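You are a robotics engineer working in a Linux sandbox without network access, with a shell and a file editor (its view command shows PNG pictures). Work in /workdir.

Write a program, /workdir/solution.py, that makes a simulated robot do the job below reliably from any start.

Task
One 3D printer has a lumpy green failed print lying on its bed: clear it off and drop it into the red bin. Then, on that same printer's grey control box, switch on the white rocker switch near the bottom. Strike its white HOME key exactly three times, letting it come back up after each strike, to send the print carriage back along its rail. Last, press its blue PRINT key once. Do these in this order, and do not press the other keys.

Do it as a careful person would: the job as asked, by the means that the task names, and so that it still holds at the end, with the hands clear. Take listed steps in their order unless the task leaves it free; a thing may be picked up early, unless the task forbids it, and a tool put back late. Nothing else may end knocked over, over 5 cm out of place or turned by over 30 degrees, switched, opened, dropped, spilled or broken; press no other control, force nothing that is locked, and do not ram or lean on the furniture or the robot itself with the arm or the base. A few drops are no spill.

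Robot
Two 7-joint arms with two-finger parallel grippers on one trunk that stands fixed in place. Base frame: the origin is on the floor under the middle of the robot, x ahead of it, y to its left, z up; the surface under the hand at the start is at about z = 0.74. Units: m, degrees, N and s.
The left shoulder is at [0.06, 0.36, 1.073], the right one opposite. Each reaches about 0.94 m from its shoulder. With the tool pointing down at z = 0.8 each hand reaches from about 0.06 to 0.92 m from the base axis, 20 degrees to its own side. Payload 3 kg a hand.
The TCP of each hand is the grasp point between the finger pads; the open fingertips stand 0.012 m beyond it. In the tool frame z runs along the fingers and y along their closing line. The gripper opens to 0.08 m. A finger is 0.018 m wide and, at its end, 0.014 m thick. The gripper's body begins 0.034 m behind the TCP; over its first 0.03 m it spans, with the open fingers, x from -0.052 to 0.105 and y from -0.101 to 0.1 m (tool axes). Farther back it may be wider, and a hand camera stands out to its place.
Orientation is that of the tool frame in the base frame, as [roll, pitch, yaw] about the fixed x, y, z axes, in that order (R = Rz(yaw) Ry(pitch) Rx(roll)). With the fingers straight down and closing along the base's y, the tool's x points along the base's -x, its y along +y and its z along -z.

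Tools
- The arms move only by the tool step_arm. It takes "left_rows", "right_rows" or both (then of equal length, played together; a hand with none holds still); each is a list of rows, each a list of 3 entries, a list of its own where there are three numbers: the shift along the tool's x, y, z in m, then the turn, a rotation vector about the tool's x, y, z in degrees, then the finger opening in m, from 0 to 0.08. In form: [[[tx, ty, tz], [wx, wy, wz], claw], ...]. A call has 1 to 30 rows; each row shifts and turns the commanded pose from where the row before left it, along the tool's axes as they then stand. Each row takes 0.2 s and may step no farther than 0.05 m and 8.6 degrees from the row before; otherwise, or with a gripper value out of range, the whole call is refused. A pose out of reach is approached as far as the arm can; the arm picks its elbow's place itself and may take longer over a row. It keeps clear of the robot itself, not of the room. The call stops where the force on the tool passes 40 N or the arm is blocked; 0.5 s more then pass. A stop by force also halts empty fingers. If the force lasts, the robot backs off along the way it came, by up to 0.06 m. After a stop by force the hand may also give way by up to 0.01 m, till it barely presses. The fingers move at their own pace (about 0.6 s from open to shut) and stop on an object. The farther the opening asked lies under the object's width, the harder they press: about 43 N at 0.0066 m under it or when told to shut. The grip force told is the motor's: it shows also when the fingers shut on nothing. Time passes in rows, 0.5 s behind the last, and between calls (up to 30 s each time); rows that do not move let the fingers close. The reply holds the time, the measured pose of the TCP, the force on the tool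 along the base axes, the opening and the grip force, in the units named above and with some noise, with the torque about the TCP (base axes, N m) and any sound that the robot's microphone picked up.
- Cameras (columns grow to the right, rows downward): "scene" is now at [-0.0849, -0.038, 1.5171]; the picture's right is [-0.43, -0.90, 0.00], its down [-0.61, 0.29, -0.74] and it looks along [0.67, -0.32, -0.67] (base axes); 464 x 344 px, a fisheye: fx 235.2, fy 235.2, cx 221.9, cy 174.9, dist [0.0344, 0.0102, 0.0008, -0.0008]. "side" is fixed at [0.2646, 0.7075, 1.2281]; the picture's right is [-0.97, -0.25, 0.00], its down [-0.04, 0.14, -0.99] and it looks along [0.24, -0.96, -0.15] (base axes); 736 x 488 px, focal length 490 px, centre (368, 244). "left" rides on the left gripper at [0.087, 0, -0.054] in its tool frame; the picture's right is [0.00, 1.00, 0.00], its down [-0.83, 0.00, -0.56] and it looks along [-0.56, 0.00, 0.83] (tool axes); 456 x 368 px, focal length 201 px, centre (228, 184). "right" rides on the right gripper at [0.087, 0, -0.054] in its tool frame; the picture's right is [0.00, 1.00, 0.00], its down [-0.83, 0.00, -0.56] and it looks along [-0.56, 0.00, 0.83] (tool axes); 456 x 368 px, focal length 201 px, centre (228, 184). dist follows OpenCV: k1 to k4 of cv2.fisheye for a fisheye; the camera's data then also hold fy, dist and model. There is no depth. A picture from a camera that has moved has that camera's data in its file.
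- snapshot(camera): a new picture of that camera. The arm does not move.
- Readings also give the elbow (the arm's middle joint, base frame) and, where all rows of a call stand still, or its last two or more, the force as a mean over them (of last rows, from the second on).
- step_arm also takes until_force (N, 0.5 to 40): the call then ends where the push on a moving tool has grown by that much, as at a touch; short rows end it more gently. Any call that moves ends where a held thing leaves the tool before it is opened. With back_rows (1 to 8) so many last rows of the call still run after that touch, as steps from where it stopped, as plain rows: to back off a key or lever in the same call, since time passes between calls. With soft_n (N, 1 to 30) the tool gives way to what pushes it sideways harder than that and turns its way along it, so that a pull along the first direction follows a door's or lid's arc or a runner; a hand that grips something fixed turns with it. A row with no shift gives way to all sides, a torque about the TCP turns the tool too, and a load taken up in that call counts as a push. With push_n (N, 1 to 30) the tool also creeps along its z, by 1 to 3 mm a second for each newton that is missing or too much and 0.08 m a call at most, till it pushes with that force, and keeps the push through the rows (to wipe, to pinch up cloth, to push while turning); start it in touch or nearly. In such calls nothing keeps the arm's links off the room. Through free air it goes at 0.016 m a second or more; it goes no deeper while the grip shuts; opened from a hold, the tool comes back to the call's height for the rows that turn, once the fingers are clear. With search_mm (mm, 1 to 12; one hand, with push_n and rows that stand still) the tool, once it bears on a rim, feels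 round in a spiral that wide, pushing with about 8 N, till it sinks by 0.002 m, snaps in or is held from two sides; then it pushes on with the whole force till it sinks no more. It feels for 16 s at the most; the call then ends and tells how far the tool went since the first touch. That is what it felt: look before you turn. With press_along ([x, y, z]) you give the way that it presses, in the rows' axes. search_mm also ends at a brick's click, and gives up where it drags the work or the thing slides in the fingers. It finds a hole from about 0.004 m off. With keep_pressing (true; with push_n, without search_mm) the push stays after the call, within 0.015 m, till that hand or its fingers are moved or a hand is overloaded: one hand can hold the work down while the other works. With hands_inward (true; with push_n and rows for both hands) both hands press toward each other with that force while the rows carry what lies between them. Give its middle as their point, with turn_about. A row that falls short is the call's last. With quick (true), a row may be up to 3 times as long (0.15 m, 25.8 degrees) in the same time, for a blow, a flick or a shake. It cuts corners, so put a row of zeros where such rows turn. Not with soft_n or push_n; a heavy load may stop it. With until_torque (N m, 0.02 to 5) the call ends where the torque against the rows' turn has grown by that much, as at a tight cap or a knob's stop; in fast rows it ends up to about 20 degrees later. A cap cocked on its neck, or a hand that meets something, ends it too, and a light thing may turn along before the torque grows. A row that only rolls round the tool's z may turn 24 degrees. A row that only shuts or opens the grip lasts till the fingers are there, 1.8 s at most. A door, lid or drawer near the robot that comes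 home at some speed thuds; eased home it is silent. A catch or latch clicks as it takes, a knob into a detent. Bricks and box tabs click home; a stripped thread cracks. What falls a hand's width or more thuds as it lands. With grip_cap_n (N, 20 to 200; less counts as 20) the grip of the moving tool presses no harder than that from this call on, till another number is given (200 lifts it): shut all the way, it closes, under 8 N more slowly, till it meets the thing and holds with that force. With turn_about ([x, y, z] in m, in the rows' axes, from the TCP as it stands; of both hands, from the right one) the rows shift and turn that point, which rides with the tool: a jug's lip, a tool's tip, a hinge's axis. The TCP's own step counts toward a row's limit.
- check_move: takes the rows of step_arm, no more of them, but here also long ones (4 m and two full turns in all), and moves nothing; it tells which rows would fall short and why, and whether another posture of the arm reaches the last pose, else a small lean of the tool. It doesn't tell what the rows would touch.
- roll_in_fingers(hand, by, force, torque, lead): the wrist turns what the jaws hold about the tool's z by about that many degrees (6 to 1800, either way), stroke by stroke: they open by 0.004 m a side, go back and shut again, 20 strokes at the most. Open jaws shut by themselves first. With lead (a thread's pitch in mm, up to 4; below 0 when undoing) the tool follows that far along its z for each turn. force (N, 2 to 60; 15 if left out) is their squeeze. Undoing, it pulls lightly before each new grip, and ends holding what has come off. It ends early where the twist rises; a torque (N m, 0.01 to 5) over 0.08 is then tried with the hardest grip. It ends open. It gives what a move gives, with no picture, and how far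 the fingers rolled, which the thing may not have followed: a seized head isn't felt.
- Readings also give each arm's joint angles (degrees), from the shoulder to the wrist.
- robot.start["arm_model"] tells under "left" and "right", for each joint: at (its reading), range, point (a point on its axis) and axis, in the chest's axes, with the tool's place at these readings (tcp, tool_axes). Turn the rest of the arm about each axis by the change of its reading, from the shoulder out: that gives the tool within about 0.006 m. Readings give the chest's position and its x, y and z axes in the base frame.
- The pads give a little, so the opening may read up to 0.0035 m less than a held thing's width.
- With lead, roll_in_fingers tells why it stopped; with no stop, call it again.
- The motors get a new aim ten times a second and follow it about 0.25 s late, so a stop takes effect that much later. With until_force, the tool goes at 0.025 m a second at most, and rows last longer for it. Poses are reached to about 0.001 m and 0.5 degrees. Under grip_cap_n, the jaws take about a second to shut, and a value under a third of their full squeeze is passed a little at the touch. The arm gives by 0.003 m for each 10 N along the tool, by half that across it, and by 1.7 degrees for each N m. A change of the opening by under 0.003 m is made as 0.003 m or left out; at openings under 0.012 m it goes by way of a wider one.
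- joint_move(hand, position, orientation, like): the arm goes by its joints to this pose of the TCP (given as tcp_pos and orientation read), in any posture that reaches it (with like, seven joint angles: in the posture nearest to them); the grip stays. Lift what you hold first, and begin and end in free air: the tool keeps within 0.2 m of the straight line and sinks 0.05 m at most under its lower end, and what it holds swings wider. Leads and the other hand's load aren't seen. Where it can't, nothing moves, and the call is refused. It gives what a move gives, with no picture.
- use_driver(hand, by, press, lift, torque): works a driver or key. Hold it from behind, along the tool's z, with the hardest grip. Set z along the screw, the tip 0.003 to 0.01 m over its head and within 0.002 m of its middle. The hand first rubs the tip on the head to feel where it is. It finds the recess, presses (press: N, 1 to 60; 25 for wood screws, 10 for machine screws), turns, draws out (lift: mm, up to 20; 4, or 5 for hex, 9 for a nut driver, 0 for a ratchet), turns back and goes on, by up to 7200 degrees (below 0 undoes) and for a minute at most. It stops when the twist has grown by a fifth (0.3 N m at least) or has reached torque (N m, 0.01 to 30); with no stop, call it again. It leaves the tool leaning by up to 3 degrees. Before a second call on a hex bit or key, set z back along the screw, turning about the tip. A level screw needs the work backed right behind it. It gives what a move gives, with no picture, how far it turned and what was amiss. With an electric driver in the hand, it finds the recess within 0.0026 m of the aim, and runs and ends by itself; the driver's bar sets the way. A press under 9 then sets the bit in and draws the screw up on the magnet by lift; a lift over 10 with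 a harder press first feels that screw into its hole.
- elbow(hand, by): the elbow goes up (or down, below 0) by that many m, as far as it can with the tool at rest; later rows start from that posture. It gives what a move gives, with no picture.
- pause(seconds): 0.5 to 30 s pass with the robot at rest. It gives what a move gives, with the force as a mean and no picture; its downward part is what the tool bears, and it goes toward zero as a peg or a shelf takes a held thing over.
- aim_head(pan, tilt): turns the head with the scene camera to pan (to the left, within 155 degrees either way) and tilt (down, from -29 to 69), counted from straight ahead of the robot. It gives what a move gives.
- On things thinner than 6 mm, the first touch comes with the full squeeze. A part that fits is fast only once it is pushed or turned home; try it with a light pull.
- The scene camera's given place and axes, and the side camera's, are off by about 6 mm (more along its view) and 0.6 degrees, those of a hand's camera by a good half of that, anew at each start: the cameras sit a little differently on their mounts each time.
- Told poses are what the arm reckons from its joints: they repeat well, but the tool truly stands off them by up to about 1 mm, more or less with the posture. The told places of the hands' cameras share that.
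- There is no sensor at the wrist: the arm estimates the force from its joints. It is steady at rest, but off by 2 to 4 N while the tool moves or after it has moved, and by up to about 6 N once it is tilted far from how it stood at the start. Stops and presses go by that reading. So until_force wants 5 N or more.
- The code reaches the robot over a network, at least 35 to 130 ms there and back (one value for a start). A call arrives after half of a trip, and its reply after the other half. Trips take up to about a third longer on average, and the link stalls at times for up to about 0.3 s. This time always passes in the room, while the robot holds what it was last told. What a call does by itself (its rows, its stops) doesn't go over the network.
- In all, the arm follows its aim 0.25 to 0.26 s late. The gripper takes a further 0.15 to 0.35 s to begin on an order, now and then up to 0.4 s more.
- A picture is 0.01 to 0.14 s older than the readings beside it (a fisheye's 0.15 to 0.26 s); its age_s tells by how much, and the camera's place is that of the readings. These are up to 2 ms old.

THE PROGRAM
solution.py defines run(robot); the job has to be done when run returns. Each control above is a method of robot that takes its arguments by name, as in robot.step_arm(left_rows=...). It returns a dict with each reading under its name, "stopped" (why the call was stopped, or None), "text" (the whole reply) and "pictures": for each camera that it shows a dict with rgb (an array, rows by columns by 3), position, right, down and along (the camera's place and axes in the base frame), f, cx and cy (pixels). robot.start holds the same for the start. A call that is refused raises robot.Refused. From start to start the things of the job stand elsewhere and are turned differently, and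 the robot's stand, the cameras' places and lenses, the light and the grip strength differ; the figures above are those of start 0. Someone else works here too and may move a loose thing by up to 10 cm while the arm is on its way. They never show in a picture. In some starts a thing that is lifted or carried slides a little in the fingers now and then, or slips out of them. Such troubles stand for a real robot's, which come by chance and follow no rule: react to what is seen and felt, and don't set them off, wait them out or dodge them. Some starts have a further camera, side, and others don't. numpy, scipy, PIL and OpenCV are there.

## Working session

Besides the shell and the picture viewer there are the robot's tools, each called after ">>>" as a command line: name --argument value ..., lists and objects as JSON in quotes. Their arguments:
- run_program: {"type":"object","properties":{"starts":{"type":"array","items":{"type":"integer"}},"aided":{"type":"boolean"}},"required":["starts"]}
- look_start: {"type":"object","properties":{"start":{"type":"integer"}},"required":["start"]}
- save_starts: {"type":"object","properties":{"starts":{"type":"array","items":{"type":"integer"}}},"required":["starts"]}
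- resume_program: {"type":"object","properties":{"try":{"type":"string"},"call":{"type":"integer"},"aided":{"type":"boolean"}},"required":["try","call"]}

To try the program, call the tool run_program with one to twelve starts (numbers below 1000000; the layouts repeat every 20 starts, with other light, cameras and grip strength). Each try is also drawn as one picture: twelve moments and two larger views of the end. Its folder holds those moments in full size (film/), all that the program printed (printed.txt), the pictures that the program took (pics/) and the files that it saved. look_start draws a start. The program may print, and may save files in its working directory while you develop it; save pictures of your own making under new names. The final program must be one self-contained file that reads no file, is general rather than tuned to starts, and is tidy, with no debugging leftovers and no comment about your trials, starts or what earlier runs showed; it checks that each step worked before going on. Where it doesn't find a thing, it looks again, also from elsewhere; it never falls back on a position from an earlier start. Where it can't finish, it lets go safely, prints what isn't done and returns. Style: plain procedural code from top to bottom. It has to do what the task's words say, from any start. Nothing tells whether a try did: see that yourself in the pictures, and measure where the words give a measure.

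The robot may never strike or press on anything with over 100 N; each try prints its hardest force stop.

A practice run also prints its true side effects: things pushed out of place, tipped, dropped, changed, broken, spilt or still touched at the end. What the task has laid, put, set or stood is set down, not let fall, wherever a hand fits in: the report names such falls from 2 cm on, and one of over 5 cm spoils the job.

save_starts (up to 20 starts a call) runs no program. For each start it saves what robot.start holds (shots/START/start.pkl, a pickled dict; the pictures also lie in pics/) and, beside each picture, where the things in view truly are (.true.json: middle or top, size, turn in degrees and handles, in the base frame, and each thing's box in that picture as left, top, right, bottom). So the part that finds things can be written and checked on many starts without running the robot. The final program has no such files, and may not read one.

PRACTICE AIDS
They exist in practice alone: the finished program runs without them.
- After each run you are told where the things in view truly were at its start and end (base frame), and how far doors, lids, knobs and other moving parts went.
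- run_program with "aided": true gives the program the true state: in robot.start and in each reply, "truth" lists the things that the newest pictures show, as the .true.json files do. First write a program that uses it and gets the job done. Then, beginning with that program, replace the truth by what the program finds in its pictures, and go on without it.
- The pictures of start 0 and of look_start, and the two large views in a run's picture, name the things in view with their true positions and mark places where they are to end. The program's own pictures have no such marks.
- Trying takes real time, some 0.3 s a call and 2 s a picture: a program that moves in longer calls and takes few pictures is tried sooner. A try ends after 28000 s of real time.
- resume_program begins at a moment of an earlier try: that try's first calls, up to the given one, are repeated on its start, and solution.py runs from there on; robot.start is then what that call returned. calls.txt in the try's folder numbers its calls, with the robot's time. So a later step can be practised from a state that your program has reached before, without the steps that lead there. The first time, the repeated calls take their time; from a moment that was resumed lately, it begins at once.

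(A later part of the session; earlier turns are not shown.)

>>> run_program --starts '[0,7,8,9,10,11,12,13,14,15]' --aided true

```text
start 0: the program ran to its end; ended at 42 s after 35 calls; force stops 0; side effects: none; picture: runs/011_start0/film.png
truly, at the start (base frame, m): failed print middle [0.604, -0.2, 0.848], turned -45.0 degrees; failed bin middle [0.439, -0.1, 0.77], turned -47.0 degrees; near printer power switch middle [0.701, 0.052, 0.875], turned to -7.0 degrees (shut -7.0, open 7.0); near printer home button middle [0.703, 0.048, 1.1], slid to -0.0 (shut 0.0, open 0.003); near printer print button middle [0.703, 0.048, 1.15], slid to -0.0 (shut 0.0, open 0.003); printed knob middle [0.765, 0.088, 1.224], turned -70.0 degrees; near printer load button middle [0.703, 0.048, 1.05], slid to -0.0 (shut 0.0, open 0.003); near printer heat button middle [0.703, 0.048, 1.0], slid to -0.0 (shut 0.0, open 0.003)
truly, at the end (base frame, m): failed print middle [0.411, -0.045, 0.758], turned -142.0 degrees; failed bin middle [0.439, -0.1, 0.77], turned -47.0 degrees; near printer power switch middle [0.701, 0.052, 0.875], turned to -7.0 degrees (shut -7.0, open 7.0); near printer home button middle [0.703, 0.048, 1.1], slid to -0.0 (shut 0.0, open 0.003); near printer print button middle [0.703, 0.048, 1.15], slid to -0.0 (shut 0.0, open 0.003); near printer heat button middle [0.703, 0.048, 1.0], slid to -0.0 (shut 0.0, open 0.003); near printer load button middle [0.703, 0.048, 1.05], slid to -0.0 (shut 0.0, open 0.003); failed print middle [0.384, -0.082, 0.755], turned -40.0 degrees; build sheet middle [0.65, -0.257, 0.835], turned -91.0 degrees; near printer bed middle [0.659, -0.257, 0.825], slid to 0.0 (shut -0.01, open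 0.2); failed print middle [0.379, -0.156, 0.755], turned -45.0 degrees; failed print middle [0.343, -0.117, 0.755], turned -50.0 degrees; near printer gantry middle [0.778, -0.259, 0.945], slid to -0.0 (shut 0.0, open 0.2); printed knob middle [0.765, 0.088, 1.224], turned -70.0 degrees; near printer guide tube middle [0.814, -0.367, 1.101]; near printer print head middle [0.754, -0.316, 0.933], slid to 0.2 (shut 0.0, open 0.3)
truly, parts that move: near printer power switch turns from -7 (shut) to 7 (open) degrees: -7 at the start, -7 to -7 on the way, -7 at the end; near printer home button slides from 0 (shut) to 3 (open) mm: -0 at the start, -0 to -0 on the way, -0 at the end; near printer print button slides from 0 (shut) to 3 (open) mm: -0 at the start, -0 to -0 on the way, -0 at the end; near printer load button slides from 0 (shut) to 3 (open) mm: -0 at the start, -0 to -0 on the way, -0 at the end; near printer heat button slides from 0 (shut) to 3 (open) mm: -0 at the start, -0 to -0 on the way, -0 at the end; near printer bed slides from -10 (shut) to 200 (open) mm: -0 at the start, -0 to -0 on the way, 0 at the end; near printer gantry slides from 0 (shut) to 200 (open) mm: -0 at the start, -0 to -0 on the way, -0 at the end; near printer print head slides from 0 (shut) to 300 (open) mm: 200 at the start, 200 to 200 on the way, 200 at the end

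start 7: the program ran to its end; ended at 40 s after 35 calls; force stops 0; side effects: none; picture: runs/011_start7/film.png
truly, at the start (base frame, m): failed print middle [0.604, -0.129, 0.848], turned -45.0 degrees; failed bin middle [0.492, -0.011, 0.77], turned -45.0 degrees; near printer power switch middle [0.701, 0.123, 0.875], turned to -7.0 degrees (shut -7.0, open 7.0); near printer home button middle [0.703, 0.119, 1.1], slid to -0.0 (shut 0.0, open 0.003); near printer print button middle [0.703, 0.119, 1.15], slid to -0.0 (shut 0.0, open 0.003); printed knob middle [0.764, 0.16, 1.224], turned -70.0 degrees; near printer load button middle [0.703, 0.119, 1.05], slid to -0.0 (shut 0.0, open 0.003); near printer heat button middle [0.703, 0.119, 1.0], slid to -0.0 (shut 0.0, open 0.003)
truly, at the end (base frame, m): failed print middle [0.465, 0.029, 0.755], turned -89.0 degrees; failed bin middle [0.492, -0.011, 0.77], turned -45.0 degrees; near printer power switch middle [0.701, 0.123, 0.875], turned to -7.0 degrees (shut -7.0, open 7.0); near printer home button middle [0.703, 0.119, 1.1], slid to -0.0 (shut 0.0, open 0.003); near printer print button middle [0.703, 0.119, 1.15], slid to -0.0 (shut 0.0, open 0.003); near printer heat button middle [0.703, 0.119, 1.0], slid to -0.0 (shut 0.0, open 0.003); near printer load button middle [0.703, 0.119, 1.05], slid to -0.0 (shut 0.0, open 0.003); failed print middle [0.437, 0.003, 0.755], turned -38.0 degrees; failed print middle [0.436, -0.071, 0.755], turned -42.0 degrees; failed print middle [0.398, -0.033, 0.755], turned -48.0 degrees; build sheet middle [0.651, -0.186, 0.835], turned -90.0 degrees; near printer bed middle [0.66, -0.186, 0.825], slid to 0.0 (shut -0.01, open 0.2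); near printer gantry middle [0.778, -0.187, 0.945], slid to -0.0 (shut 0.0, open 0.2); near printer guide tube middle [0.814, -0.296, 1.101]; printed knob middle [0.764, 0.16, 1.224], turned -70.0 degrees; near printer print head middle [0.754, -0.245, 0.933], slid to 0.2 (shut 0.0, open 0.3)
truly, parts that move: near printer power switch turns from -7 (shut) to 7 (open) degrees: -7 at the start, -7 to -7 on the way, -7 at the end; near printer home button slides from 0 (shut) to 3 (open) mm: -0 at the start, -0 to -0 on the way, -0 at the end; near printer print button slides from 0 (shut) to 3 (open) mm: -0 at the start, -0 to -0 on the way, -0 at the end; near printer load button slides from 0 (shut) to 3 (open) mm: -0 at the start, -0 to -0 on the way, -0 at the end; near printer heat button slides from 0 (shut) to 3 (open) mm: -0 at the start, -0 to -0 on the way, -0 at the end; near printer bed slides from -10 (shut) to 200 (open) mm: -0 at the start, -0 to -0 on the way, 0 at the end; near printer gantry slides from 0 (shut) to 200 (open) mm: -0 at the start, -0 to -0 on the way, -0 at the end; near printer print head slides from 0 (shut) to 300 (open) mm: 200 at the start, 200 to 200 on the way, 200 at the end

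start 8: the program ran to its end; ended at 41 s after 35 calls; force stops 0; side effects: none; picture: runs/011_start8/film.png
truly, at the start (base frame, m): failed print middle [0.569, -0.164, 0.848], turned -45.0 degrees; failed bin middle [0.457, -0.046, 0.77], turned -45.0 degrees; near printer power switch middle [0.666, 0.088, 0.875], turned to -7.0 degrees (shut -7.0, open 7.0); near printer home button middle [0.667, 0.084, 1.1], slid to -0.0 (shut 0.0, open 0.003); near printer print button middle [0.667, 0.084, 1.15], slid to -0.0 (shut 0.0, open 0.003); printed knob middle [0.731, 0.122, 1.224], turned -70.0 degrees; near printer guide tube middle [0.778, -0.332, 1.101]; near printer load button middle [0.667, 0.084, 1.05], slid to -0.0 (shut 0.0, open 0.003); filament coil middle [0.89, -0.408, 1.126], turned -90.0 degrees; near printer heat button middle [0.667, 0.084, 1.0], slid to -0.0 (shut 0.0, open 0.003); near printer gantry middle [0.742, -0.223, 0.945], slid to -0.0 (shut 0.0, open 0.2); near printer print head middle [0.718, -0.28, 0.933], slid to 0.2 (shut 0.0, open 0.3)
truly, at the end (base frame, m): failed print middle [0.431, 0.007, 0.758], turned -141.0 degrees; failed bin middle [0.457, -0.046, 0.77], turned -45.0 degrees; near printer power switch middle [0.666, 0.088, 0.875], turned to -7.0 degrees (shut -7.0, open 7.0); near printer home button middle [0.667, 0.084, 1.1], slid to -0.0 (shut 0.0, open 0.003); near printer print button middle [0.667, 0.084, 1.15], slid to -0.0 (shut 0.0, open 0.003); near printer heat button middle [0.667, 0.084, 1.0], slid to -0.0 (shut 0.0, open 0.003); near printer load button middle [0.667, 0.084, 1.05], slid to -0.0 (shut 0.0, open 0.003); failed print middle [0.401, -0.032, 0.755], turned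 -38.0 degrees; failed print middle [0.401, -0.106, 0.755], turned -42.0 degrees; failed print middle [0.363, -0.069, 0.755], turned -48.0 degrees; build sheet middle [0.615, -0.221, 0.835], turned -90.0 degrees; near printer bed middle [0.624, -0.221, 0.825], slid to 0.0 (shut -0.01, open 0.2); near printer guide tube middle [0.778, -0.332, 1.101]; near printer print head middle [0.718, -0.28, 0.933], slid to 0.2 (shut 0.0, open 0.3); near printer gantry middle [0.742, -0.223, 0.945], slid to -0.0 (shut 0.0, open 0.2); printed knob middle [0.731, 0.122, 1.224], turned -70.0 degrees
truly, parts that move: near printer power switch turns from -7 (shut) to 7 (open) degrees: -7 at the start, -7 to -7 on the way, -7 at the end; near printer home button slides from 0 (shut) to 3 (open) mm: -0 at the start, -0 to -0 on the way, -0 at the end; near printer print button slides from 0 (shut) to 3 (open) mm: -0 at the start, -0 to -0 on the way, -0 at the end; near printer load button slides from 0 (shut) to 3 (open) mm: -0 at the start, -0 to -0 on the way, -0 at the end; near printer heat button slides from 0 (shut) to 3 (open) mm: -0 at the start, -0 to -0 on the way, -0 at the end; near printer gantry slides from 0 (shut) to 200 (open) mm: -0 at the start, -0 to -0 on the way, -0 at the end; near printer print head slides from 0 (shut) to 300 (open) mm: 200 at the start, 200 to 200 on the way, 200 at the end; near printer bed slides from -10 (shut) to 200 (open) mm: -0 at the start, -0 to -0 on the way, 0 at the end

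start 9: the program ran to its end; ended at 44 s after 35 calls; force stops 0; side effects: none; picture: runs/011_start9/film.png
truly, at the start (base frame, m): failed print middle [0.569, -0.094, 0.848], turned -45.0 degrees; failed bin middle [0.457, 0.024, 0.77], turned -45.0 degrees; near printer power switch middle [0.666, 0.158, 0.875], turned to -7.0 degrees (shut -7.0, open 7.0); near printer home button middle [0.668, 0.154, 1.1], slid to -0.0 (shut 0.0, open 0.003); near printer print button middle [0.668, 0.154, 1.15], slid to -0.0 (shut 0.0, open 0.003); printed knob middle [0.782, 0.202, 1.224], turned -71.0 degrees; near printer load button middle [0.668, 0.154, 1.05], slid to -0.0 (shut 0.0, open 0.003); near printer heat button middle [0.668, 0.154, 1.0], slid to -0.0 (shut 0.0, open 0.003); near printer guide tube middle [0.778, -0.261, 1.101]
truly, at the end (base frame, m): failed print middle [0.425, 0.08, 0.758], turned -140.0 degrees; failed bin middle [0.457, 0.024, 0.77], turned -45.0 degrees; near printer power switch middle [0.666, 0.158, 0.875], turned to -7.0 degrees (shut -7.0, open 7.0); near printer home button middle [0.668, 0.154, 1.1], slid to -0.0 (shut 0.0, open 0.003); near printer print button middle [0.668, 0.154, 1.15], slid to -0.0 (shut 0.0, open 0.003); near printer heat button middle [0.668, 0.154, 1.0], slid to -0.0 (shut 0.0, open 0.003); near printer load button middle [0.668, 0.154, 1.05], slid to -0.0 (shut 0.0, open 0.003); failed print middle [0.401, 0.039, 0.755], turned -38.0 degrees; failed print middle [0.4, -0.036, 0.755], turned -42.0 degrees; failed print middle [0.363, 0.002, 0.755], turned -48.0 degrees; build sheet middle [0.615, -0.15, 0.835], turned -91.0 degrees; near printer bed middle [0.624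, -0.151, 0.825], slid to 0.0 (shut -0.01, open 0.2); near printer guide tube middle [0.778, -0.261, 1.101]; near printer gantry middle [0.742, -0.152, 0.945], slid to -0.0 (shut 0.0, open 0.2); near printer print head middle [0.718, -0.21, 0.933], slid to 0.2 (shut 0.0, open 0.3); near printer cable loom middle [0.857, -0.082, 1.005]
truly, parts that move: near printer power switch turns from -7 (shut) to 7 (open) degrees: -7 at the start, -7 to -7 on the way, -7 at the end; near printer home button slides from 0 (shut) to 3 (open) mm: -0 at the start, -0 to -0 on the way, -0 at the end; near printer print button slides from 0 (shut) to 3 (open) mm: -0 at the start, -0 to -0 on the way, -0 at the end; near printer load button slides from 0 (shut) to 3 (open) mm: -0 at the start, -0 to -0 on the way, -0 at the end; near printer heat button slides from 0 (shut) to 3 (open) mm: -0 at the start, -0 to -0 on the way, -0 at the end; near printer bed slides from -10 (shut) to 200 (open) mm: -0 at the start, -0 to -0 on the way, 0 at the end; near printer gantry slides from 0 (shut) to 200 (open) mm: -0 at the start, -0 to -0 on the way, -0 at the end; near printer print head slides from 0 (shut) to 300 (open) mm: 200 at the start, 200 to 200 on the way, 200 at the end

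start 10: the program ran to its end; ended at 42 s after 35 calls; force stops 0; side effects: none; picture: runs/011_start10/film.png
truly, at the start (base frame, m): failed print middle [0.604, -0.059, 0.848], turned -45.0 degrees; failed bin middle [0.472, 0.054, 0.77], turned -67.0 degrees; near printer power switch middle [0.701, 0.193, 0.875], turned to -7.0 degrees (shut -7.0, open 7.0); near printer home button middle [0.703, 0.189, 1.1], slid to -0.0 (shut 0.0, open 0.003); near printer print button middle [0.703, 0.189, 1.15], slid to -0.0 (shut 0.0, open 0.003); printed knob middle [0.757, 0.238, 1.224], turned -70.0 degrees; near printer load button middle [0.703, 0.189, 1.05], slid to -0.0 (shut 0.0, open 0.003); near printer heat button middle [0.703, 0.189, 1.0], slid to -0.0 (shut 0.0, open 0.003)
truly, at the end (base frame, m): failed print middle [0.53, 0.13, 0.758], turned 101.0 degrees; failed bin middle [0.472, 0.054, 0.77], turned -67.0 degrees; near printer power switch middle [0.701, 0.193, 0.875], turned to -7.0 degrees (shut -7.0, open 7.0); near printer home button middle [0.703, 0.189, 1.1], slid to -0.0 (shut 0.0, open 0.003); near printer print button middle [0.703, 0.189, 1.15], slid to -0.0 (shut 0.0, open 0.003); near printer heat button middle [0.703, 0.189, 1.0], slid to -0.0 (shut 0.0, open 0.003); near printer load button middle [0.703, 0.189, 1.05], slid to -0.0 (shut 0.0, open 0.003); failed print middle [0.422, 0.087, 0.755], turned -61.0 degrees; failed print middle [0.377, 0.07, 0.755], turned -70.0 degrees; failed print middle [0.397, 0.021, 0.755], turned -65.0 degrees; build sheet middle [0.65, -0.115, 0.835], turned -91.0 degrees; near printer bed middle [0.659, -0.115, 0.825], slid to 0.0 (shut -0.01, open 0.2); near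 printer gantry middle [0.778, -0.117, 0.945], slid to -0.0 (shut 0.0, open 0.2); printed knob middle [0.757, 0.238, 1.224], turned -70.0 degrees; near printer guide tube middle [0.814, -0.226, 1.101]; near printer cable loom middle [0.892, -0.047, 1.005]
truly, parts that move: near printer power switch turns from -7 (shut) to 7 (open) degrees: -7 at the start, -7 to -7 on the way, -7 at the end; near printer home button slides from 0 (shut) to 3 (open) mm: -0 at the start, -0 to -0 on the way, -0 at the end; near printer print button slides from 0 (shut) to 3 (open) mm: -0 at the start, -0 to -0 on the way, -0 at the end; near printer load button slides from 0 (shut) to 3 (open) mm: -0 at the start, -0 to -0 on the way, -0 at the end; near printer heat button slides from 0 (shut) to 3 (open) mm: -0 at the start, -0 to -0 on the way, -0 at the end; near printer bed slides from -10 (shut) to 200 (open) mm: -0 at the start, -0 to -0 on the way, 0 at the end; near printer gantry slides from 0 (shut) to 200 (open) mm: -0 at the start, -0 to -0 on the way, -0 at the end; near printer print head slides from 0 (shut) to 300 (open) mm: 200 at the start, 200 to 200 on the way, 200 at the end

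start 11: the program ran to its end; ended at 49 s after 38 calls; force stops 0; side effects: none; picture: runs/011_start11/film.png
truly, at the start (base frame, m): failed print middle [0.604, -0.059, 0.848], turned -45.0 degrees; failed bin middle [0.474, 0.095, 0.77], turned -46.0 degrees; near printer power switch middle [0.701, 0.193, 0.875], turned to -7.0 degrees (shut -7.0, open 7.0); near printer home button middle [0.703, 0.189, 1.1], slid to -0.0 (shut 0.0, open 0.003); near printer print button middle [0.703, 0.189, 1.15], slid to -0.0 (shut 0.0, open 0.003); printed knob middle [0.758, 0.236, 1.224], turned -70.0 degrees; near printer load button middle [0.703, 0.189, 1.05], slid to -0.0 (shut 0.0, open 0.003); near printer heat button middle [0.703, 0.189, 1.0], slid to -0.0 (shut 0.0, open 0.003); near printer guide tube middle [0.814, -0.226, 1.101]
truly, at the end (base frame, m): failed print middle [0.447, 0.136, 0.755], turned -92.0 degrees; failed bin middle [0.474, 0.095, 0.77], turned -46.0 degrees; near printer power switch middle [0.701, 0.193, 0.875], turned to -7.0 degrees (shut -7.0, open 7.0); near printer home button middle [0.703, 0.189, 1.1], slid to -0.0 (shut 0.0, open 0.003); near printer print button middle [0.703, 0.189, 1.15], slid to -0.0 (shut 0.0, open 0.003); near printer heat button middle [0.703, 0.189, 1.0], slid to -0.0 (shut 0.0, open 0.003); near printer load button middle [0.703, 0.189, 1.05], slid to -0.0 (shut 0.0, open 0.003); failed print middle [0.418, 0.111, 0.755], turned -39.0 degrees; failed print middle [0.415, 0.037, 0.755], turned -43.0 degrees; failed print middle [0.379, 0.075, 0.755], turned -49.0 degrees; build sheet middle [0.65, -0.115, 0.835], turned -91.0 degrees; near printer bed middle [0.659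, -0.115, 0.825], slid to -0.0 (shut -0.01, open 0.2); near printer gantry middle [0.778, -0.117, 0.945], slid to -0.0 (shut 0.0, open 0.2); printed knob middle [0.758, 0.236, 1.224], turned -70.0 degrees; near printer guide tube middle [0.814, -0.226, 1.101]; near printer cable loom middle [0.892, -0.047, 1.005]
truly, parts that move: near printer power switch turns from -7 (shut) to 7 (open) degrees: -7 at the start, -7 to -7 on the way, -7 at the end; near printer home button slides from 0 (shut) to 3 (open) mm: -0 at the start, -0 to -0 on the way, -0 at the end; near printer print button slides from 0 (shut) to 3 (open) mm: -0 at the start, -0 to -0 on the way, -0 at the end; near printer load button slides from 0 (shut) to 3 (open) mm: -0 at the start, -0 to -0 on the way, -0 at the end; near printer heat button slides from 0 (shut) to 3 (open) mm: -0 at the start, -0 to -0 on the way, -0 at the end; near printer bed slides from -10 (shut) to 200 (open) mm: -0 at the start, -0 to -0 on the way, -0 at the end; near printer gantry slides from 0 (shut) to 200 (open) mm: -0 at the start, -0 to -0 on the way, -0 at the end; near printer print head slides from 0 (shut) to 300 (open) mm: 200 at the start, 200 to 200 on the way, 200 at the end

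start 12: the program ran to its end; ended at 43 s after 35 calls; force stops 0; side effects: none; picture: runs/011_start12/film.png
truly, at the start (base frame, m): failed print middle [0.604, -0.059, 0.848], turned -45.0 degrees; failed bin middle [0.478, 0.048, 0.77], turned -28.0 degrees; near printer power switch middle [0.701, 0.193, 0.875], turned to -7.0 degrees (shut -7.0, open 7.0); near printer home button middle [0.703, 0.189, 1.1], slid to -0.0 (shut 0.0, open 0.003); near printer print button middle [0.703, 0.189, 1.15], slid to -0.0 (shut 0.0, open 0.003); printed knob middle [0.813, 0.233, 1.224], turned -71.0 degrees; near printer load button middle [0.703, 0.189, 1.05], slid to -0.0 (shut 0.0, open 0.003)
truly, at the end (base frame, m): failed print middle [0.441, 0.105, 0.755], turned -98.0 degrees; failed bin middle [0.478, 0.048, 0.77], turned -28.0 degrees; near printer power switch middle [0.701, 0.193, 0.875], turned to -7.0 degrees (shut -7.0, open 7.0); near printer home button middle [0.703, 0.189, 1.1], slid to -0.0 (shut 0.0, open 0.003); near printer print button middle [0.703, 0.189, 1.15], slid to -0.0 (shut 0.0, open 0.003); near printer heat button middle [0.703, 0.189, 1.0], slid to -0.0 (shut 0.0, open 0.003); near printer load button middle [0.703, 0.189, 1.05], slid to -0.0 (shut 0.0, open 0.003); failed print middle [0.42, 0.045, 0.755], turned -21.0 degrees; failed print middle [0.441, -0.026, 0.755], turned -25.0 degrees; build sheet middle [0.65, -0.115, 0.835], turned -91.0 degrees; near printer bed middle [0.659, -0.115, 0.825], slid to 0.0 (shut -0.01, open 0.2); failed print middle [0.394, -0.001, 0.755], turned -30.0 degrees; near printer gantry middle [0.778, -0.117, 0.945], slid to -0.0 (shut 0.0, open 0.2); near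 printer guide tube middle [0.814, -0.226, 1.101]; near printer cable loom middle [0.892, -0.047, 1.005]; near printer print head middle [0.754, -0.174, 0.933], slid to 0.2 (shut 0.0, open 0.3)
truly, parts that move: near printer power switch turns from -7 (shut) to 7 (open) degrees: -7 at the start, -7 to -7 on the way, -7 at the end; near printer home button slides from 0 (shut) to 3 (open) mm: -0 at the start, -0 to -0 on the way, -0 at the end; near printer print button slides from 0 (shut) to 3 (open) mm: -0 at the start, -0 to -0 on the way, -0 at the end; near printer load button slides from 0 (shut) to 3 (open) mm: -0 at the start, -0 to -0 on the way, -0 at the end; near printer heat button slides from 0 (shut) to 3 (open) mm: -0 at the start, -0 to -0 on the way, -0 at the end; near printer bed slides from -10 (shut) to 200 (open) mm: -0 at the start, -0 to -0 on the way, 0 at the end; near printer gantry slides from 0 (shut) to 200 (open) mm: -0 at the start, -0 to -0 on the way, -0 at the end; near printer print head slides from 0 (shut) to 300 (open) mm: 200 at the start, 200 to 200 on the way, 200 at the end

start 13: the program ran to its end; ended at 39 s after 35 calls; force stops 0; side effects: none; picture: runs/011_start13/film.png
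truly, at the start (base frame, m): failed print middle [0.604, -0.2, 0.848], turned -45.0 degrees; failed bin middle [0.492, -0.082, 0.77], turned -45.0 degrees; near printer power switch middle [0.701, 0.052, 0.875], turned to -7.0 degrees (shut -7.0, open 7.0); near printer home button middle [0.703, 0.048, 1.1], slid to -0.0 (shut 0.0, open 0.003); near printer print button middle [0.703, 0.048, 1.15], slid to -0.0 (shut 0.0, open 0.003); printed knob middle [0.772, 0.05, 1.224], turned -71.0 degrees; near printer guide tube middle [0.814, -0.367, 1.101]; near printer load button middle [0.703, 0.048, 1.05], slid to -0.0 (shut 0.0, open 0.003)
truly, at the end (base frame, m): failed print middle [0.457, -0.035, 0.758], turned -151.0 degrees; failed bin middle [0.492, -0.082, 0.77], turned -45.0 degrees; near printer power switch middle [0.701, 0.052, 0.875], turned to -7.0 degrees (shut -7.0, open 7.0); near printer home button middle [0.703, 0.048, 1.1], slid to -0.0 (shut 0.0, open 0.003); near printer print button middle [0.703, 0.048, 1.15], slid to -0.0 (shut 0.0, open 0.003); near printer heat button middle [0.703, 0.048, 1.0], slid to -0.0 (shut 0.0, open 0.003); near printer load button middle [0.703, 0.048, 1.05], slid to -0.0 (shut 0.0, open 0.003); failed print middle [0.437, -0.067, 0.755], turned -38.0 degrees; failed print middle [0.436, -0.142, 0.755], turned -42.0 degrees; failed print middle [0.398, -0.104, 0.755], turned -48.0 degrees; build sheet middle [0.65, -0.257, 0.835], turned -91.0 degrees; near printer bed middle [0.659, -0.257, 0.825], slid to -0.0 (shut -0.01, open 0.2); near printer gantry middle [0.778, -0.259, 0.945], slid to -0.0 (shut 0.0, open 0.2); near printer guide tube middle [0.814, -0.367, 1.101]; near printer print head middle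 [0.754, -0.316, 0.933], slid to 0.2 (shut 0.0, open 0.3); printed knob middle [0.772, 0.05, 1.224], turned -71.0 degrees
truly, parts that move: near printer power switch turns from -7 (shut) to 7 (open) degrees: -7 at the start, -7 to -7 on the way, -7 at the end; near printer home button slides from 0 (shut) to 3 (open) mm: -0 at the start, -0 to -0 on the way, -0 at the end; near printer print button slides from 0 (shut) to 3 (open) mm: -0 at the start, -0 to -0 on the way, -0 at the end; near printer load button slides from 0 (shut) to 3 (open) mm: -0 at the start, -0 to -0 on the way, -0 at the end; near printer heat button slides from 0 (shut) to 3 (open) mm: -0 at the start, -0 to -0 on the way, -0 at the end; near printer bed slides from -10 (shut) to 200 (open) mm: -0 at the start, -0 to -0 on the way, -0 at the end; near printer gantry slides from 0 (shut) to 200 (open) mm: -0 at the start, -0 to -0 on the way, -0 at the end; near printer print head slides from 0 (shut) to 300 (open) mm: 200 at the start, 200 to 200 on the way, 200 at the end

start 14: the program ran to its end; ended at 40 s after 35 calls; force stops 0; side effects: none; picture: runs/011_start14/film.png
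truly, at the start (base frame, m): failed print middle [0.604, -0.129, 0.848], turned -45.0 degrees; failed bin middle [0.47, 0.006, 0.77], turned -54.0 degrees; near printer power switch middle [0.701, 0.123, 0.875], turned to -7.0 degrees (shut -7.0, open 7.0); near printer home button middle [0.703, 0.119, 1.1], slid to -0.0 (shut 0.0, open 0.003); near printer print button middle [0.703, 0.119, 1.15], slid to -0.0 (shut 0.0, open 0.003); printed knob middle [0.804, 0.154, 1.224], turned -70.0 degrees; near printer load button middle [0.703, 0.119, 1.05], slid to -0.0 (shut 0.0, open 0.003); near printer heat button middle [0.703, 0.119, 1.0], slid to -0.0 (shut 0.0, open 0.003); near printer guide tube middle [0.814, -0.297, 1.101]
truly, at the end (base frame, m): failed print middle [0.445, 0.049, 0.755], turned -89.0 degrees; failed bin middle [0.47, 0.006, 0.77], turned -54.0 degrees; near printer power switch middle [0.701, 0.123, 0.875], turned to -7.0 degrees (shut -7.0, open 7.0); near printer home button middle [0.703, 0.119, 1.1], slid to -0.0 (shut 0.0, open 0.003); near printer print button middle [0.703, 0.119, 1.15], slid to -0.0 (shut 0.0, open 0.003); near printer heat button middle [0.703, 0.119, 1.0], slid to -0.0 (shut 0.0, open 0.003); near printer load button middle [0.703, 0.119, 1.05], slid to -0.0 (shut 0.0, open 0.003); failed print middle [0.416, 0.03, 0.755], turned -47.0 degrees; failed print middle [0.404, -0.044, 0.755], turned -51.0 degrees; failed print middle [0.373, -0.001, 0.755], turned -57.0 degrees; build sheet middle [0.65, -0.186, 0.835], turned -91.0 degrees; near printer bed middle [0.659, -0.186, 0.825], slid to 0.0 (shut -0.01, open 0.2); near printer gantry middle [0.778, -0.188, 0.945], slid to -0.0 (shut 0.0, open 0.2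); near printer guide tube middle [0.814, -0.297, 1.101]; near printer print head middle [0.754, -0.245, 0.933], slid to 0.2 (shut 0.0, open 0.3); near printer cable loom middle [0.892, -0.118, 1.005]
truly, parts that move: near printer power switch turns from -7 (shut) to 7 (open) degrees: -7 at the start, -7 to -7 on the way, -7 at the end; near printer home button slides from 0 (shut) to 3 (open) mm: -0 at the start, -0 to -0 on the way, -0 at the end; near printer print button slides from 0 (shut) to 3 (open) mm: -0 at the start, -0 to -0 on the way, -0 at the end; near printer load button slides from 0 (shut) to 3 (open) mm: -0 at the start, -0 to -0 on the way, -0 at the end; near printer heat button slides from 0 (shut) to 3 (open) mm: -0 at the start, -0 to -0 on the way, -0 at the end; near printer bed slides from -10 (shut) to 200 (open) mm: -0 at the start, -0 to -0 on the way, 0 at the end; near printer gantry slides from 0 (shut) to 200 (open) mm: -0 at the start, -0 to -0 on the way, -0 at the end; near printer print head slides from 0 (shut) to 300 (open) mm: 200 at the start, 200 to 200 on the way, 200 at the end

start 15: the program ran to its end; ended at 39 s after 35 calls; force stops 0; side effects: none; picture: runs/011_start15/film.png
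truly, at the start (base frame, m): failed print middle [0.604, -0.129, 0.848], turned -45.0 degrees; failed bin middle [0.446, -0.046, 0.77], turned -38.0 degrees; near printer power switch middle [0.701, 0.123, 0.875], turned to -7.0 degrees (shut -7.0, open 7.0); near printer home button middle [0.703, 0.119, 1.1], slid to -0.0 (shut 0.0, open 0.003); near printer print button middle [0.703, 0.119, 1.15], slid to -0.0 (shut 0.0, open 0.003); printed knob middle [0.804, 0.154, 1.224], turned -70.0 degrees; near printer load button middle [0.703, 0.119, 1.05], slid to -0.0 (shut 0.0, open 0.003); near printer heat button middle [0.703, 0.119, 1.0], slid to -0.0 (shut 0.0, open 0.003); near printer guide tube middle [0.814, -0.297, 1.101]
truly, at the end (base frame, m): failed print middle [0.421, 0.004, 0.755], turned -88.0 degrees; failed bin middle [0.446, -0.046, 0.77], turned -38.0 degrees; near printer power switch middle [0.701, 0.123, 0.875], turned to -7.0 degrees (shut -7.0, open 7.0); near printer home button middle [0.703, 0.119, 1.1], slid to -0.0 (shut 0.0, open 0.003); near printer print button middle [0.703, 0.119, 1.15], slid to -0.0 (shut 0.0, open 0.003); near printer heat button middle [0.703, 0.119, 1.0], slid to -0.0 (shut 0.0, open 0.003); near printer load button middle [0.703, 0.119, 1.05], slid to -0.0 (shut 0.0, open 0.003); failed print middle [0.389, -0.037, 0.755], turned -31.0 degrees; build sheet middle [0.65, -0.186, 0.835], turned -91.0 degrees; near printer bed middle [0.659, -0.186, 0.825], slid to 0.0 (shut -0.01, open 0.2); failed print middle [0.396, -0.111, 0.755], turned -36.0 degrees; failed print middle [0.354, -0.078, 0.755], turned -41.0 degrees; near printer gantry middle [0.778, -0.188, 0.945], slid to -0.0 (shut 0.0, open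 0.2); near printer guide tube middle [0.814, -0.297, 1.101]; near printer print head middle [0.754, -0.245, 0.933], slid to 0.2 (shut 0.0, open 0.3); near printer cable loom middle [0.892, -0.118, 1.005]
truly, parts that move: near printer power switch turns from -7 (shut) to 7 (open) degrees: -7 at the start, -7 to -7 on the way, -7 at the end; near printer home button slides from 0 (shut) to 3 (open) mm: -0 at the start, -0 to -0 on the way, -0 at the end; near printer print button slides from 0 (shut) to 3 (open) mm: -0 at the start, -0 to -0 on the way, -0 at the end; near printer load button slides from 0 (shut) to 3 (open) mm: -0 at the start, -0 to -0 on the way, -0 at the end; near printer heat button slides from 0 (shut) to 3 (open) mm: -0 at the start, -0 to -0 on the way, -0 at the end; near printer bed slides from -10 (shut) to 200 (open) mm: -0 at the start, -0 to -0 on the way, 0 at the end; near printer gantry slides from 0 (shut) to 200 (open) mm: -0 at the start, -0 to -0 on the way, -0 at the end; near printer print head slides from 0 (shut) to 300 (open) mm: 200 at the start, 200 to 200 on the way, 200 at the end
```

```bash
cd /workdir && ls && cat head.py && cat collect1.py && ls runs && cat runs/011_start11/rep.txt && cat runs/011_start0/rep.txt
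```

```text
collect1.py
head.py
kin.py
mo.py
mont.py
pics
runs
shots
solution.py
start0
tab.py
v
import numpy as np, pickle, time
from scipy.spatial.transform import Rotation as Rot
S={}
VERB=False
LOG=[]
def note(r,tag=''):
    S.update({k:v for k,v in r.items() if k!='pictures'})
    LOG.append((tag,r))
    return r
def pose(h):
    return np.array(S[h+'_tcp_pos']),Rot.from_euler('xyz',S[h+'_orientation'],degrees=True).as_matrix()
def rows_to(h,p1,R1,claw,step=0.03,turn=7):
    p0,R0=pose(h); w=Rot.from_matrix(R0.T@R1).as_rotvec()
    n=int(max(1,np.ceil(np.linalg.norm(p1-p0)/step),np.ceil(np.degrees(np.linalg.norm(w))/turn)))
    rows=[];R=R0
    for i in range(n):
        rows.append([(R.T@(p1-p0)/n).tolist(),np.degrees(w/n).tolist(),claw]); R=R@Rot.from_rotvec(w/n).as_matrix()
    return rows
def move(robot,h,p,R,claw,step=0.03,tag='',**k):
    rows=rows_to(h,np.array(p,float),R,claw,step)
    for i in range(0,len(rows),30):
        r=note(robot.step_arm(**{h+'_rows':rows[i:i+30]},**k),tag)
        if VERB: print('>>',tag,'goal',np.round(p,4),'got',S[h+'_tcp_pos'],S[h+'_orientation'],'F',S[h+'_contact_force'],'w',S[h+'_width'],S[h+'_grasp_force'],'q',S[h+'_joint angles'],r['stopped'],list(r['pictures']),S['clock'])
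        ex=[l for l in r['text'].split('\n') if not l.startswith(('left_','right_','clock','chest','head'))]
        if ex and VERB: print('   ',ex)
        if r['stopped']:break
    return r
def fwd(tilt):
    t=np.radians(tilt); z=np.array([np.cos(t),0,-np.sin(t)]); x=np.array([np.sin(t),0,np.cos(t)])
    return np.c_[x,np.cross(z,x),z]
DOWN=np.diag([-1.,1,-1])

def snap(robot,cam,tag):
    r=robot.snapshot(camera=cam); LOG.append((tag,r)); return r
def heard(r):
    return ' '.join(l[7:] for l in r['text'].split('\n') if l.startswith('heard'))
def now(r,name):
    return [t.get('now') for t in r.get('truth',[]) if name in t['name']]
def eul(R): return Rot.from_matrix(R).as_euler('xyz',degrees=True).tolist()
import numpy as np, pickle, time
from scipy.spatial.transform import Rotation as Rot
S={}
VERB=False
LOG=[]
def note(r,tag=''):
    S.update({k:v for k,v in r.items() if k!='pictures'})
    LOG.append((tag,r))
    return r
def pose(h):
    return np.array(S[h+'_tcp_pos']),Rot.from_euler('xyz',S[h+'_orientation'],degrees=True).as_matrix()
def rows_to(h,p1,R1,claw,step=0.03,turn=7):
    p0,R0=pose(h); w=Rot.from_matrix(R0.T@R1).as_rotvec()
    n=int(max(1,np.ceil(np.linalg.norm(p1-p0)/step),np.ceil(np.degrees(np.linalg.norm(w))/turn)))
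    rows=[];R=R0
    for i in range(n):
        rows.append([(R.T@(p1-p0)/n).tolist(),np.degrees(w/n).tolist(),claw]); R=R@Rot.from_rotvec(w/n).as_matrix()
    return rows
def move(robot,h,p,R,claw,step=0.03,tag='',**k):
    rows=rows_to(h,np.array(p,float),R,claw,step)
    for i in range(0,len(rows),30):
        r=note(robot.step_arm(**{h+'_rows':rows[i:i+30]},**k),tag)
        if VERB: print('>>',tag,'goal',np.round(p,4),'got',S[h+'_tcp_pos'],S[h+'_orientation'],'F',S[h+'_contact_force'],'w',S[h+'_width'],S[h+'_grasp_force'],'q',S[h+'_joint angles'],r['stopped'],list(r['pictures']),S['clock'])
        ex=[l for l in r['text'].split('\n') if not l.startswith(('left_','right_','clock','chest','head'))]
        if ex and VERB: print('   ',ex)
        if r['stopped']:break
    return r
def fwd(tilt):
    t=np.radians(tilt); z=np.array([np.cos(t),0,-np.sin(t)]); x=np.array([np.sin(t),0,np.cos(t)])
    return np.c_[x,np.cross(z,x),z]
DOWN=np.diag([-1.,1,-1])

def snap(robot,cam,tag):
    r=robot.snapshot(camera=cam); LOG.append((tag,r)); return r
def heard(r):
    return ' '.join(l[7:] for l in r['text'].split('\n') if l.startswith('heard'))
def now(r,name):
    return [t.get('now') for t in r.get('truth',[]) if name in t['name']]
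def eul(R): return Rot.from_matrix(R).as_euler('xyz',degrees=True).tolist()
def tilted(t,yaw=0):
    return Rot.from_euler('z',yaw,degrees=True).as_matrix()@Rot.from_euler('y',-t,degrees=True).as_matrix()@DOWN
def tr(name): return np.array([t for t in S['truth'] if t['name']==name][0]['centre'])
def rep(tag): print(tag,S['clock'],S['right_tcp_pos'],'print',tr('failed print'),'bin',tr('failed bin'),S['right_width'],S['right_grasp_force'],S['stopped'] and S['stopped'][:60],heard(S),file=open('rep.txt','a'))
def run(robot):
    note(robot.start,'start')
    try:
        note(robot.aim_head(pan=0,tilt=45),'head'); snap(robot,'scene','scene')
        p=tr('failed print'); b=tr('failed bin'); k=tr('near printer home button')
        rep('start')
        move(robot,'left',[0.42,0.33,1.33],DOWN,0.08)
        move(robot,'right',[p[0]-0.13,p[1]+0.03,1.28],DOWN,0.08)
        move(robot,'right',[p[0]-0.13,p[1]+0.05,1.12],DOWN,0.08);snap(robot,'right','A');rep('A')
        move(robot,'right',[p[0]-0.10,p[1]-0.06,1.02],DOWN,0.08);snap(robot,'right','B');rep('B')
        R=tilted(15)
        for i in range(5):
            p=tr('failed print')
            move(robot,'right',p-0.075*R[:,2],R,0.08);snap(robot,'right','C');rep('C')
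            note(robot.pause(seconds=1.0))
            if np.linalg.norm(tr('failed print')-p)<0.003:break
        move(robot,'right',p-0.03*R[:,2],R,0.08,step=0.01,until_force=8);snap(robot,'right','D');rep('D')
        move(robot,'right',p+[0,0,0.006],R,0.08,step=0.004,until_force=8);snap(robot,'right','E');rep('E')
        note(robot.step_arm(right_rows=[[[0,0,0],[0,0,0],0.0]]*5));rep('grip')
        q,_=pose('right')
        move(robot,'right',q+[0,0,0.03],R,0.0,step=0.01);snap(robot,'right','F');rep('F')
        b=tr('failed bin')
        move(robot,'right',[b[0],b[1],0.90],tilted(0,-45),0.0,step=0.02);snap(robot,'right','G');rep('G')
        b=tr('failed bin')
        move(robot,'right',[b[0]-0.02,b[1]+0.04,0.87],tilted(0,-45),0.0,step=0.02);snap(robot,'right','H');rep('H')
        move(robot,'right',[b[0]-0.02,b[1]+0.04,0.82],tilted(0,-45),0.0,step=0.01);rep('low')
        note(robot.step_arm(right_rows=[[[0,0,0],[0,0,0],0.055]]*4));rep('open')
        move(robot,'right',[b[0],b[1],0.98],tilted(0,-45),0.08);snap(robot,'right','I');rep('I')
        move(robot,'right',[0.45,-0.3,1.15],DOWN,0.08)
        R=fwd(10)
        note(robot.joint_move(hand='left',position=[k[0]-0.24,k[1]+0.08,1.17],orientation=eul(R),like=[14,-5,11,135,-135,40,-30]),'flip');snap(robot,'left','K1')
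        move(robot,'left',k+[-0.17,-0.03,0.02],R,0.08);snap(robot,'left','K2')
        move(robot,'left',k+[-0.08,0.02,-0.01],R,0.08);snap(robot,'left','K3')
        move(robot,'left',k+[-0.09,0.0,-0.22],R,0.08);snap(robot,'left','K4')
    finally:
        pickle.dump(LOG,open('log.pkl','wb'))
002_start0
003_start0
004_start0
005_start0
006_start0
007_start0
008_start0
009_start0
010_start1
010_start2
010_start3
010_start4
010_start5
010_start6
011_start0
011_start10
011_start11
011_start12
011_start13
011_start14
011_start15
011_start7
011_start8
011_start9
start 1.3 [0.4803, -0.0648, 1.291] print [ 0.604 -0.059  0.848] bin [0.474 0.095 0.77 ] 0.0799 0.0 None 
A 5.2 [0.4747, -0.0088, 1.1197] print [ 0.604 -0.059  0.848] bin [0.474 0.095 0.77 ] 0.0799 0.0 None 
B 7.9 [0.5037, -0.1184, 1.0201] print [ 0.604 -0.059  0.848] bin [0.474 0.095 0.77 ] 0.0799 0.0 None 
C 10.3 [0.5843, -0.061, 0.9205] print [ 0.558 -0.136  0.848] bin [0.474 0.095 0.77 ] 0.0799 0.1 None 
C 14.0 [0.5389, -0.1349, 0.9207] print [ 0.558 -0.136  0.848] bin [0.474 0.095 0.77 ] 0.0799 0.1 None 
D 18.2 [0.5498, -0.1364, 0.8768] print [ 0.558 -0.136  0.848] bin [0.474 0.095 0.77 ] 0.0799 0.0 None 
E 20.3 [0.5585, -0.1354, 0.8536] print [ 0.558 -0.136  0.848] bin [0.474 0.095 0.77 ] 0.0799 0.0 None 
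grip 22.6 [0.5585, -0.1353, 0.8538] print [ 0.558 -0.135  0.848] bin [0.474 0.095 0.77 ] 0.0327 25.0 None 
F 24.0 [0.5585, -0.1359, 0.8842] print [ 0.558 -0.136  0.879] bin [0.474 0.095 0.77 ] 0.0327 24.8 None 
G 27.4 [0.4748, 0.0951, 0.9001] print [0.473 0.097 0.895] bin [0.474 0.095 0.77 ] 0.0327 24.6 None 
H 29.5 [0.4537, 0.134, 0.8712] print [0.452 0.136 0.866] bin [0.474 0.095 0.77 ] 0.0327 25.3 None 
low 31.3 [0.4549, 0.1358, 0.8196] print [0.453 0.137 0.815] bin [0.474 0.095 0.77 ] 0.0327 24.8 None 
open 33.1 [0.4545, 0.1357, 0.8196] print [0.447 0.136 0.755] bin [0.474 0.095 0.77 ] 0.0548 0.2 None 
I 35.0 [0.4737, 0.095, 0.9801] print [0.447 0.136 0.755] bin [0.474 0.095 0.77 ] 0.0797 0.1 None 
start 1.4 [0.459, -0.1568, 1.3361] print [ 0.604 -0.2    0.848] bin [ 0.439 -0.1    0.77 ] 0.0801 0.2 None 
A 6.4 [0.4738, -0.1497, 1.1197] print [ 0.604 -0.2    0.848] bin [ 0.439 -0.1    0.77 ] 0.0801 0.2 None 
B 8.4 [0.5045, -0.2597, 1.0203] print [ 0.604 -0.2    0.848] bin [ 0.439 -0.1    0.77 ] 0.0801 0.1 None 
C 10.1 [0.5846, -0.1995, 0.9197] print [ 0.604 -0.2    0.848] bin [ 0.439 -0.1    0.77 ] 0.0801 0.1 None 
D 14.3 [0.5957, -0.1997, 0.8766] print [ 0.604 -0.2    0.848] bin [ 0.439 -0.1    0.77 ] 0.0801 0.0 None 
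E 16.5 [0.6045, -0.2007, 0.8545] print [ 0.604 -0.2    0.848] bin [ 0.439 -0.1    0.77 ] 0.0801 0.1 None 
grip 18.6 [0.6044, -0.2004, 0.8546] print [ 0.604 -0.201  0.849] bin [ 0.439 -0.1    0.77 ] 0.0316 42.0 None 
F 20.0 [0.6042, -0.2006, 0.884] print [ 0.604 -0.201  0.878] bin [ 0.439 -0.1    0.77 ] 0.0316 41.8 None 
G 22.9 [0.4385, -0.099, 0.9003] print [ 0.437 -0.098  0.895] bin [ 0.439 -0.1    0.77 ] 0.0316 42.2 None 
H 24.2 [0.4195, -0.0611, 0.8702] print [ 0.418 -0.059  0.865] bin [ 0.439 -0.1    0.77 ] 0.0316 42.2 None 
low 26.2 [0.4192, -0.0593, 0.8192] print [ 0.418 -0.058  0.814] bin [ 0.439 -0.1    0.77 ] 0.0316 42.0 None 
open 28.0 [0.4192, -0.0593, 0.8194] print [ 0.411 -0.045  0.758] bin [ 0.439 -0.1    0.77 ] 0.0546 0.1 None 
I 29.9 [0.439, -0.0999, 0.9809] print [ 0.411 -0.045  0.758] bin [ 0.439 -0.1    0.77 ] 0.0795 0.1 None 
```

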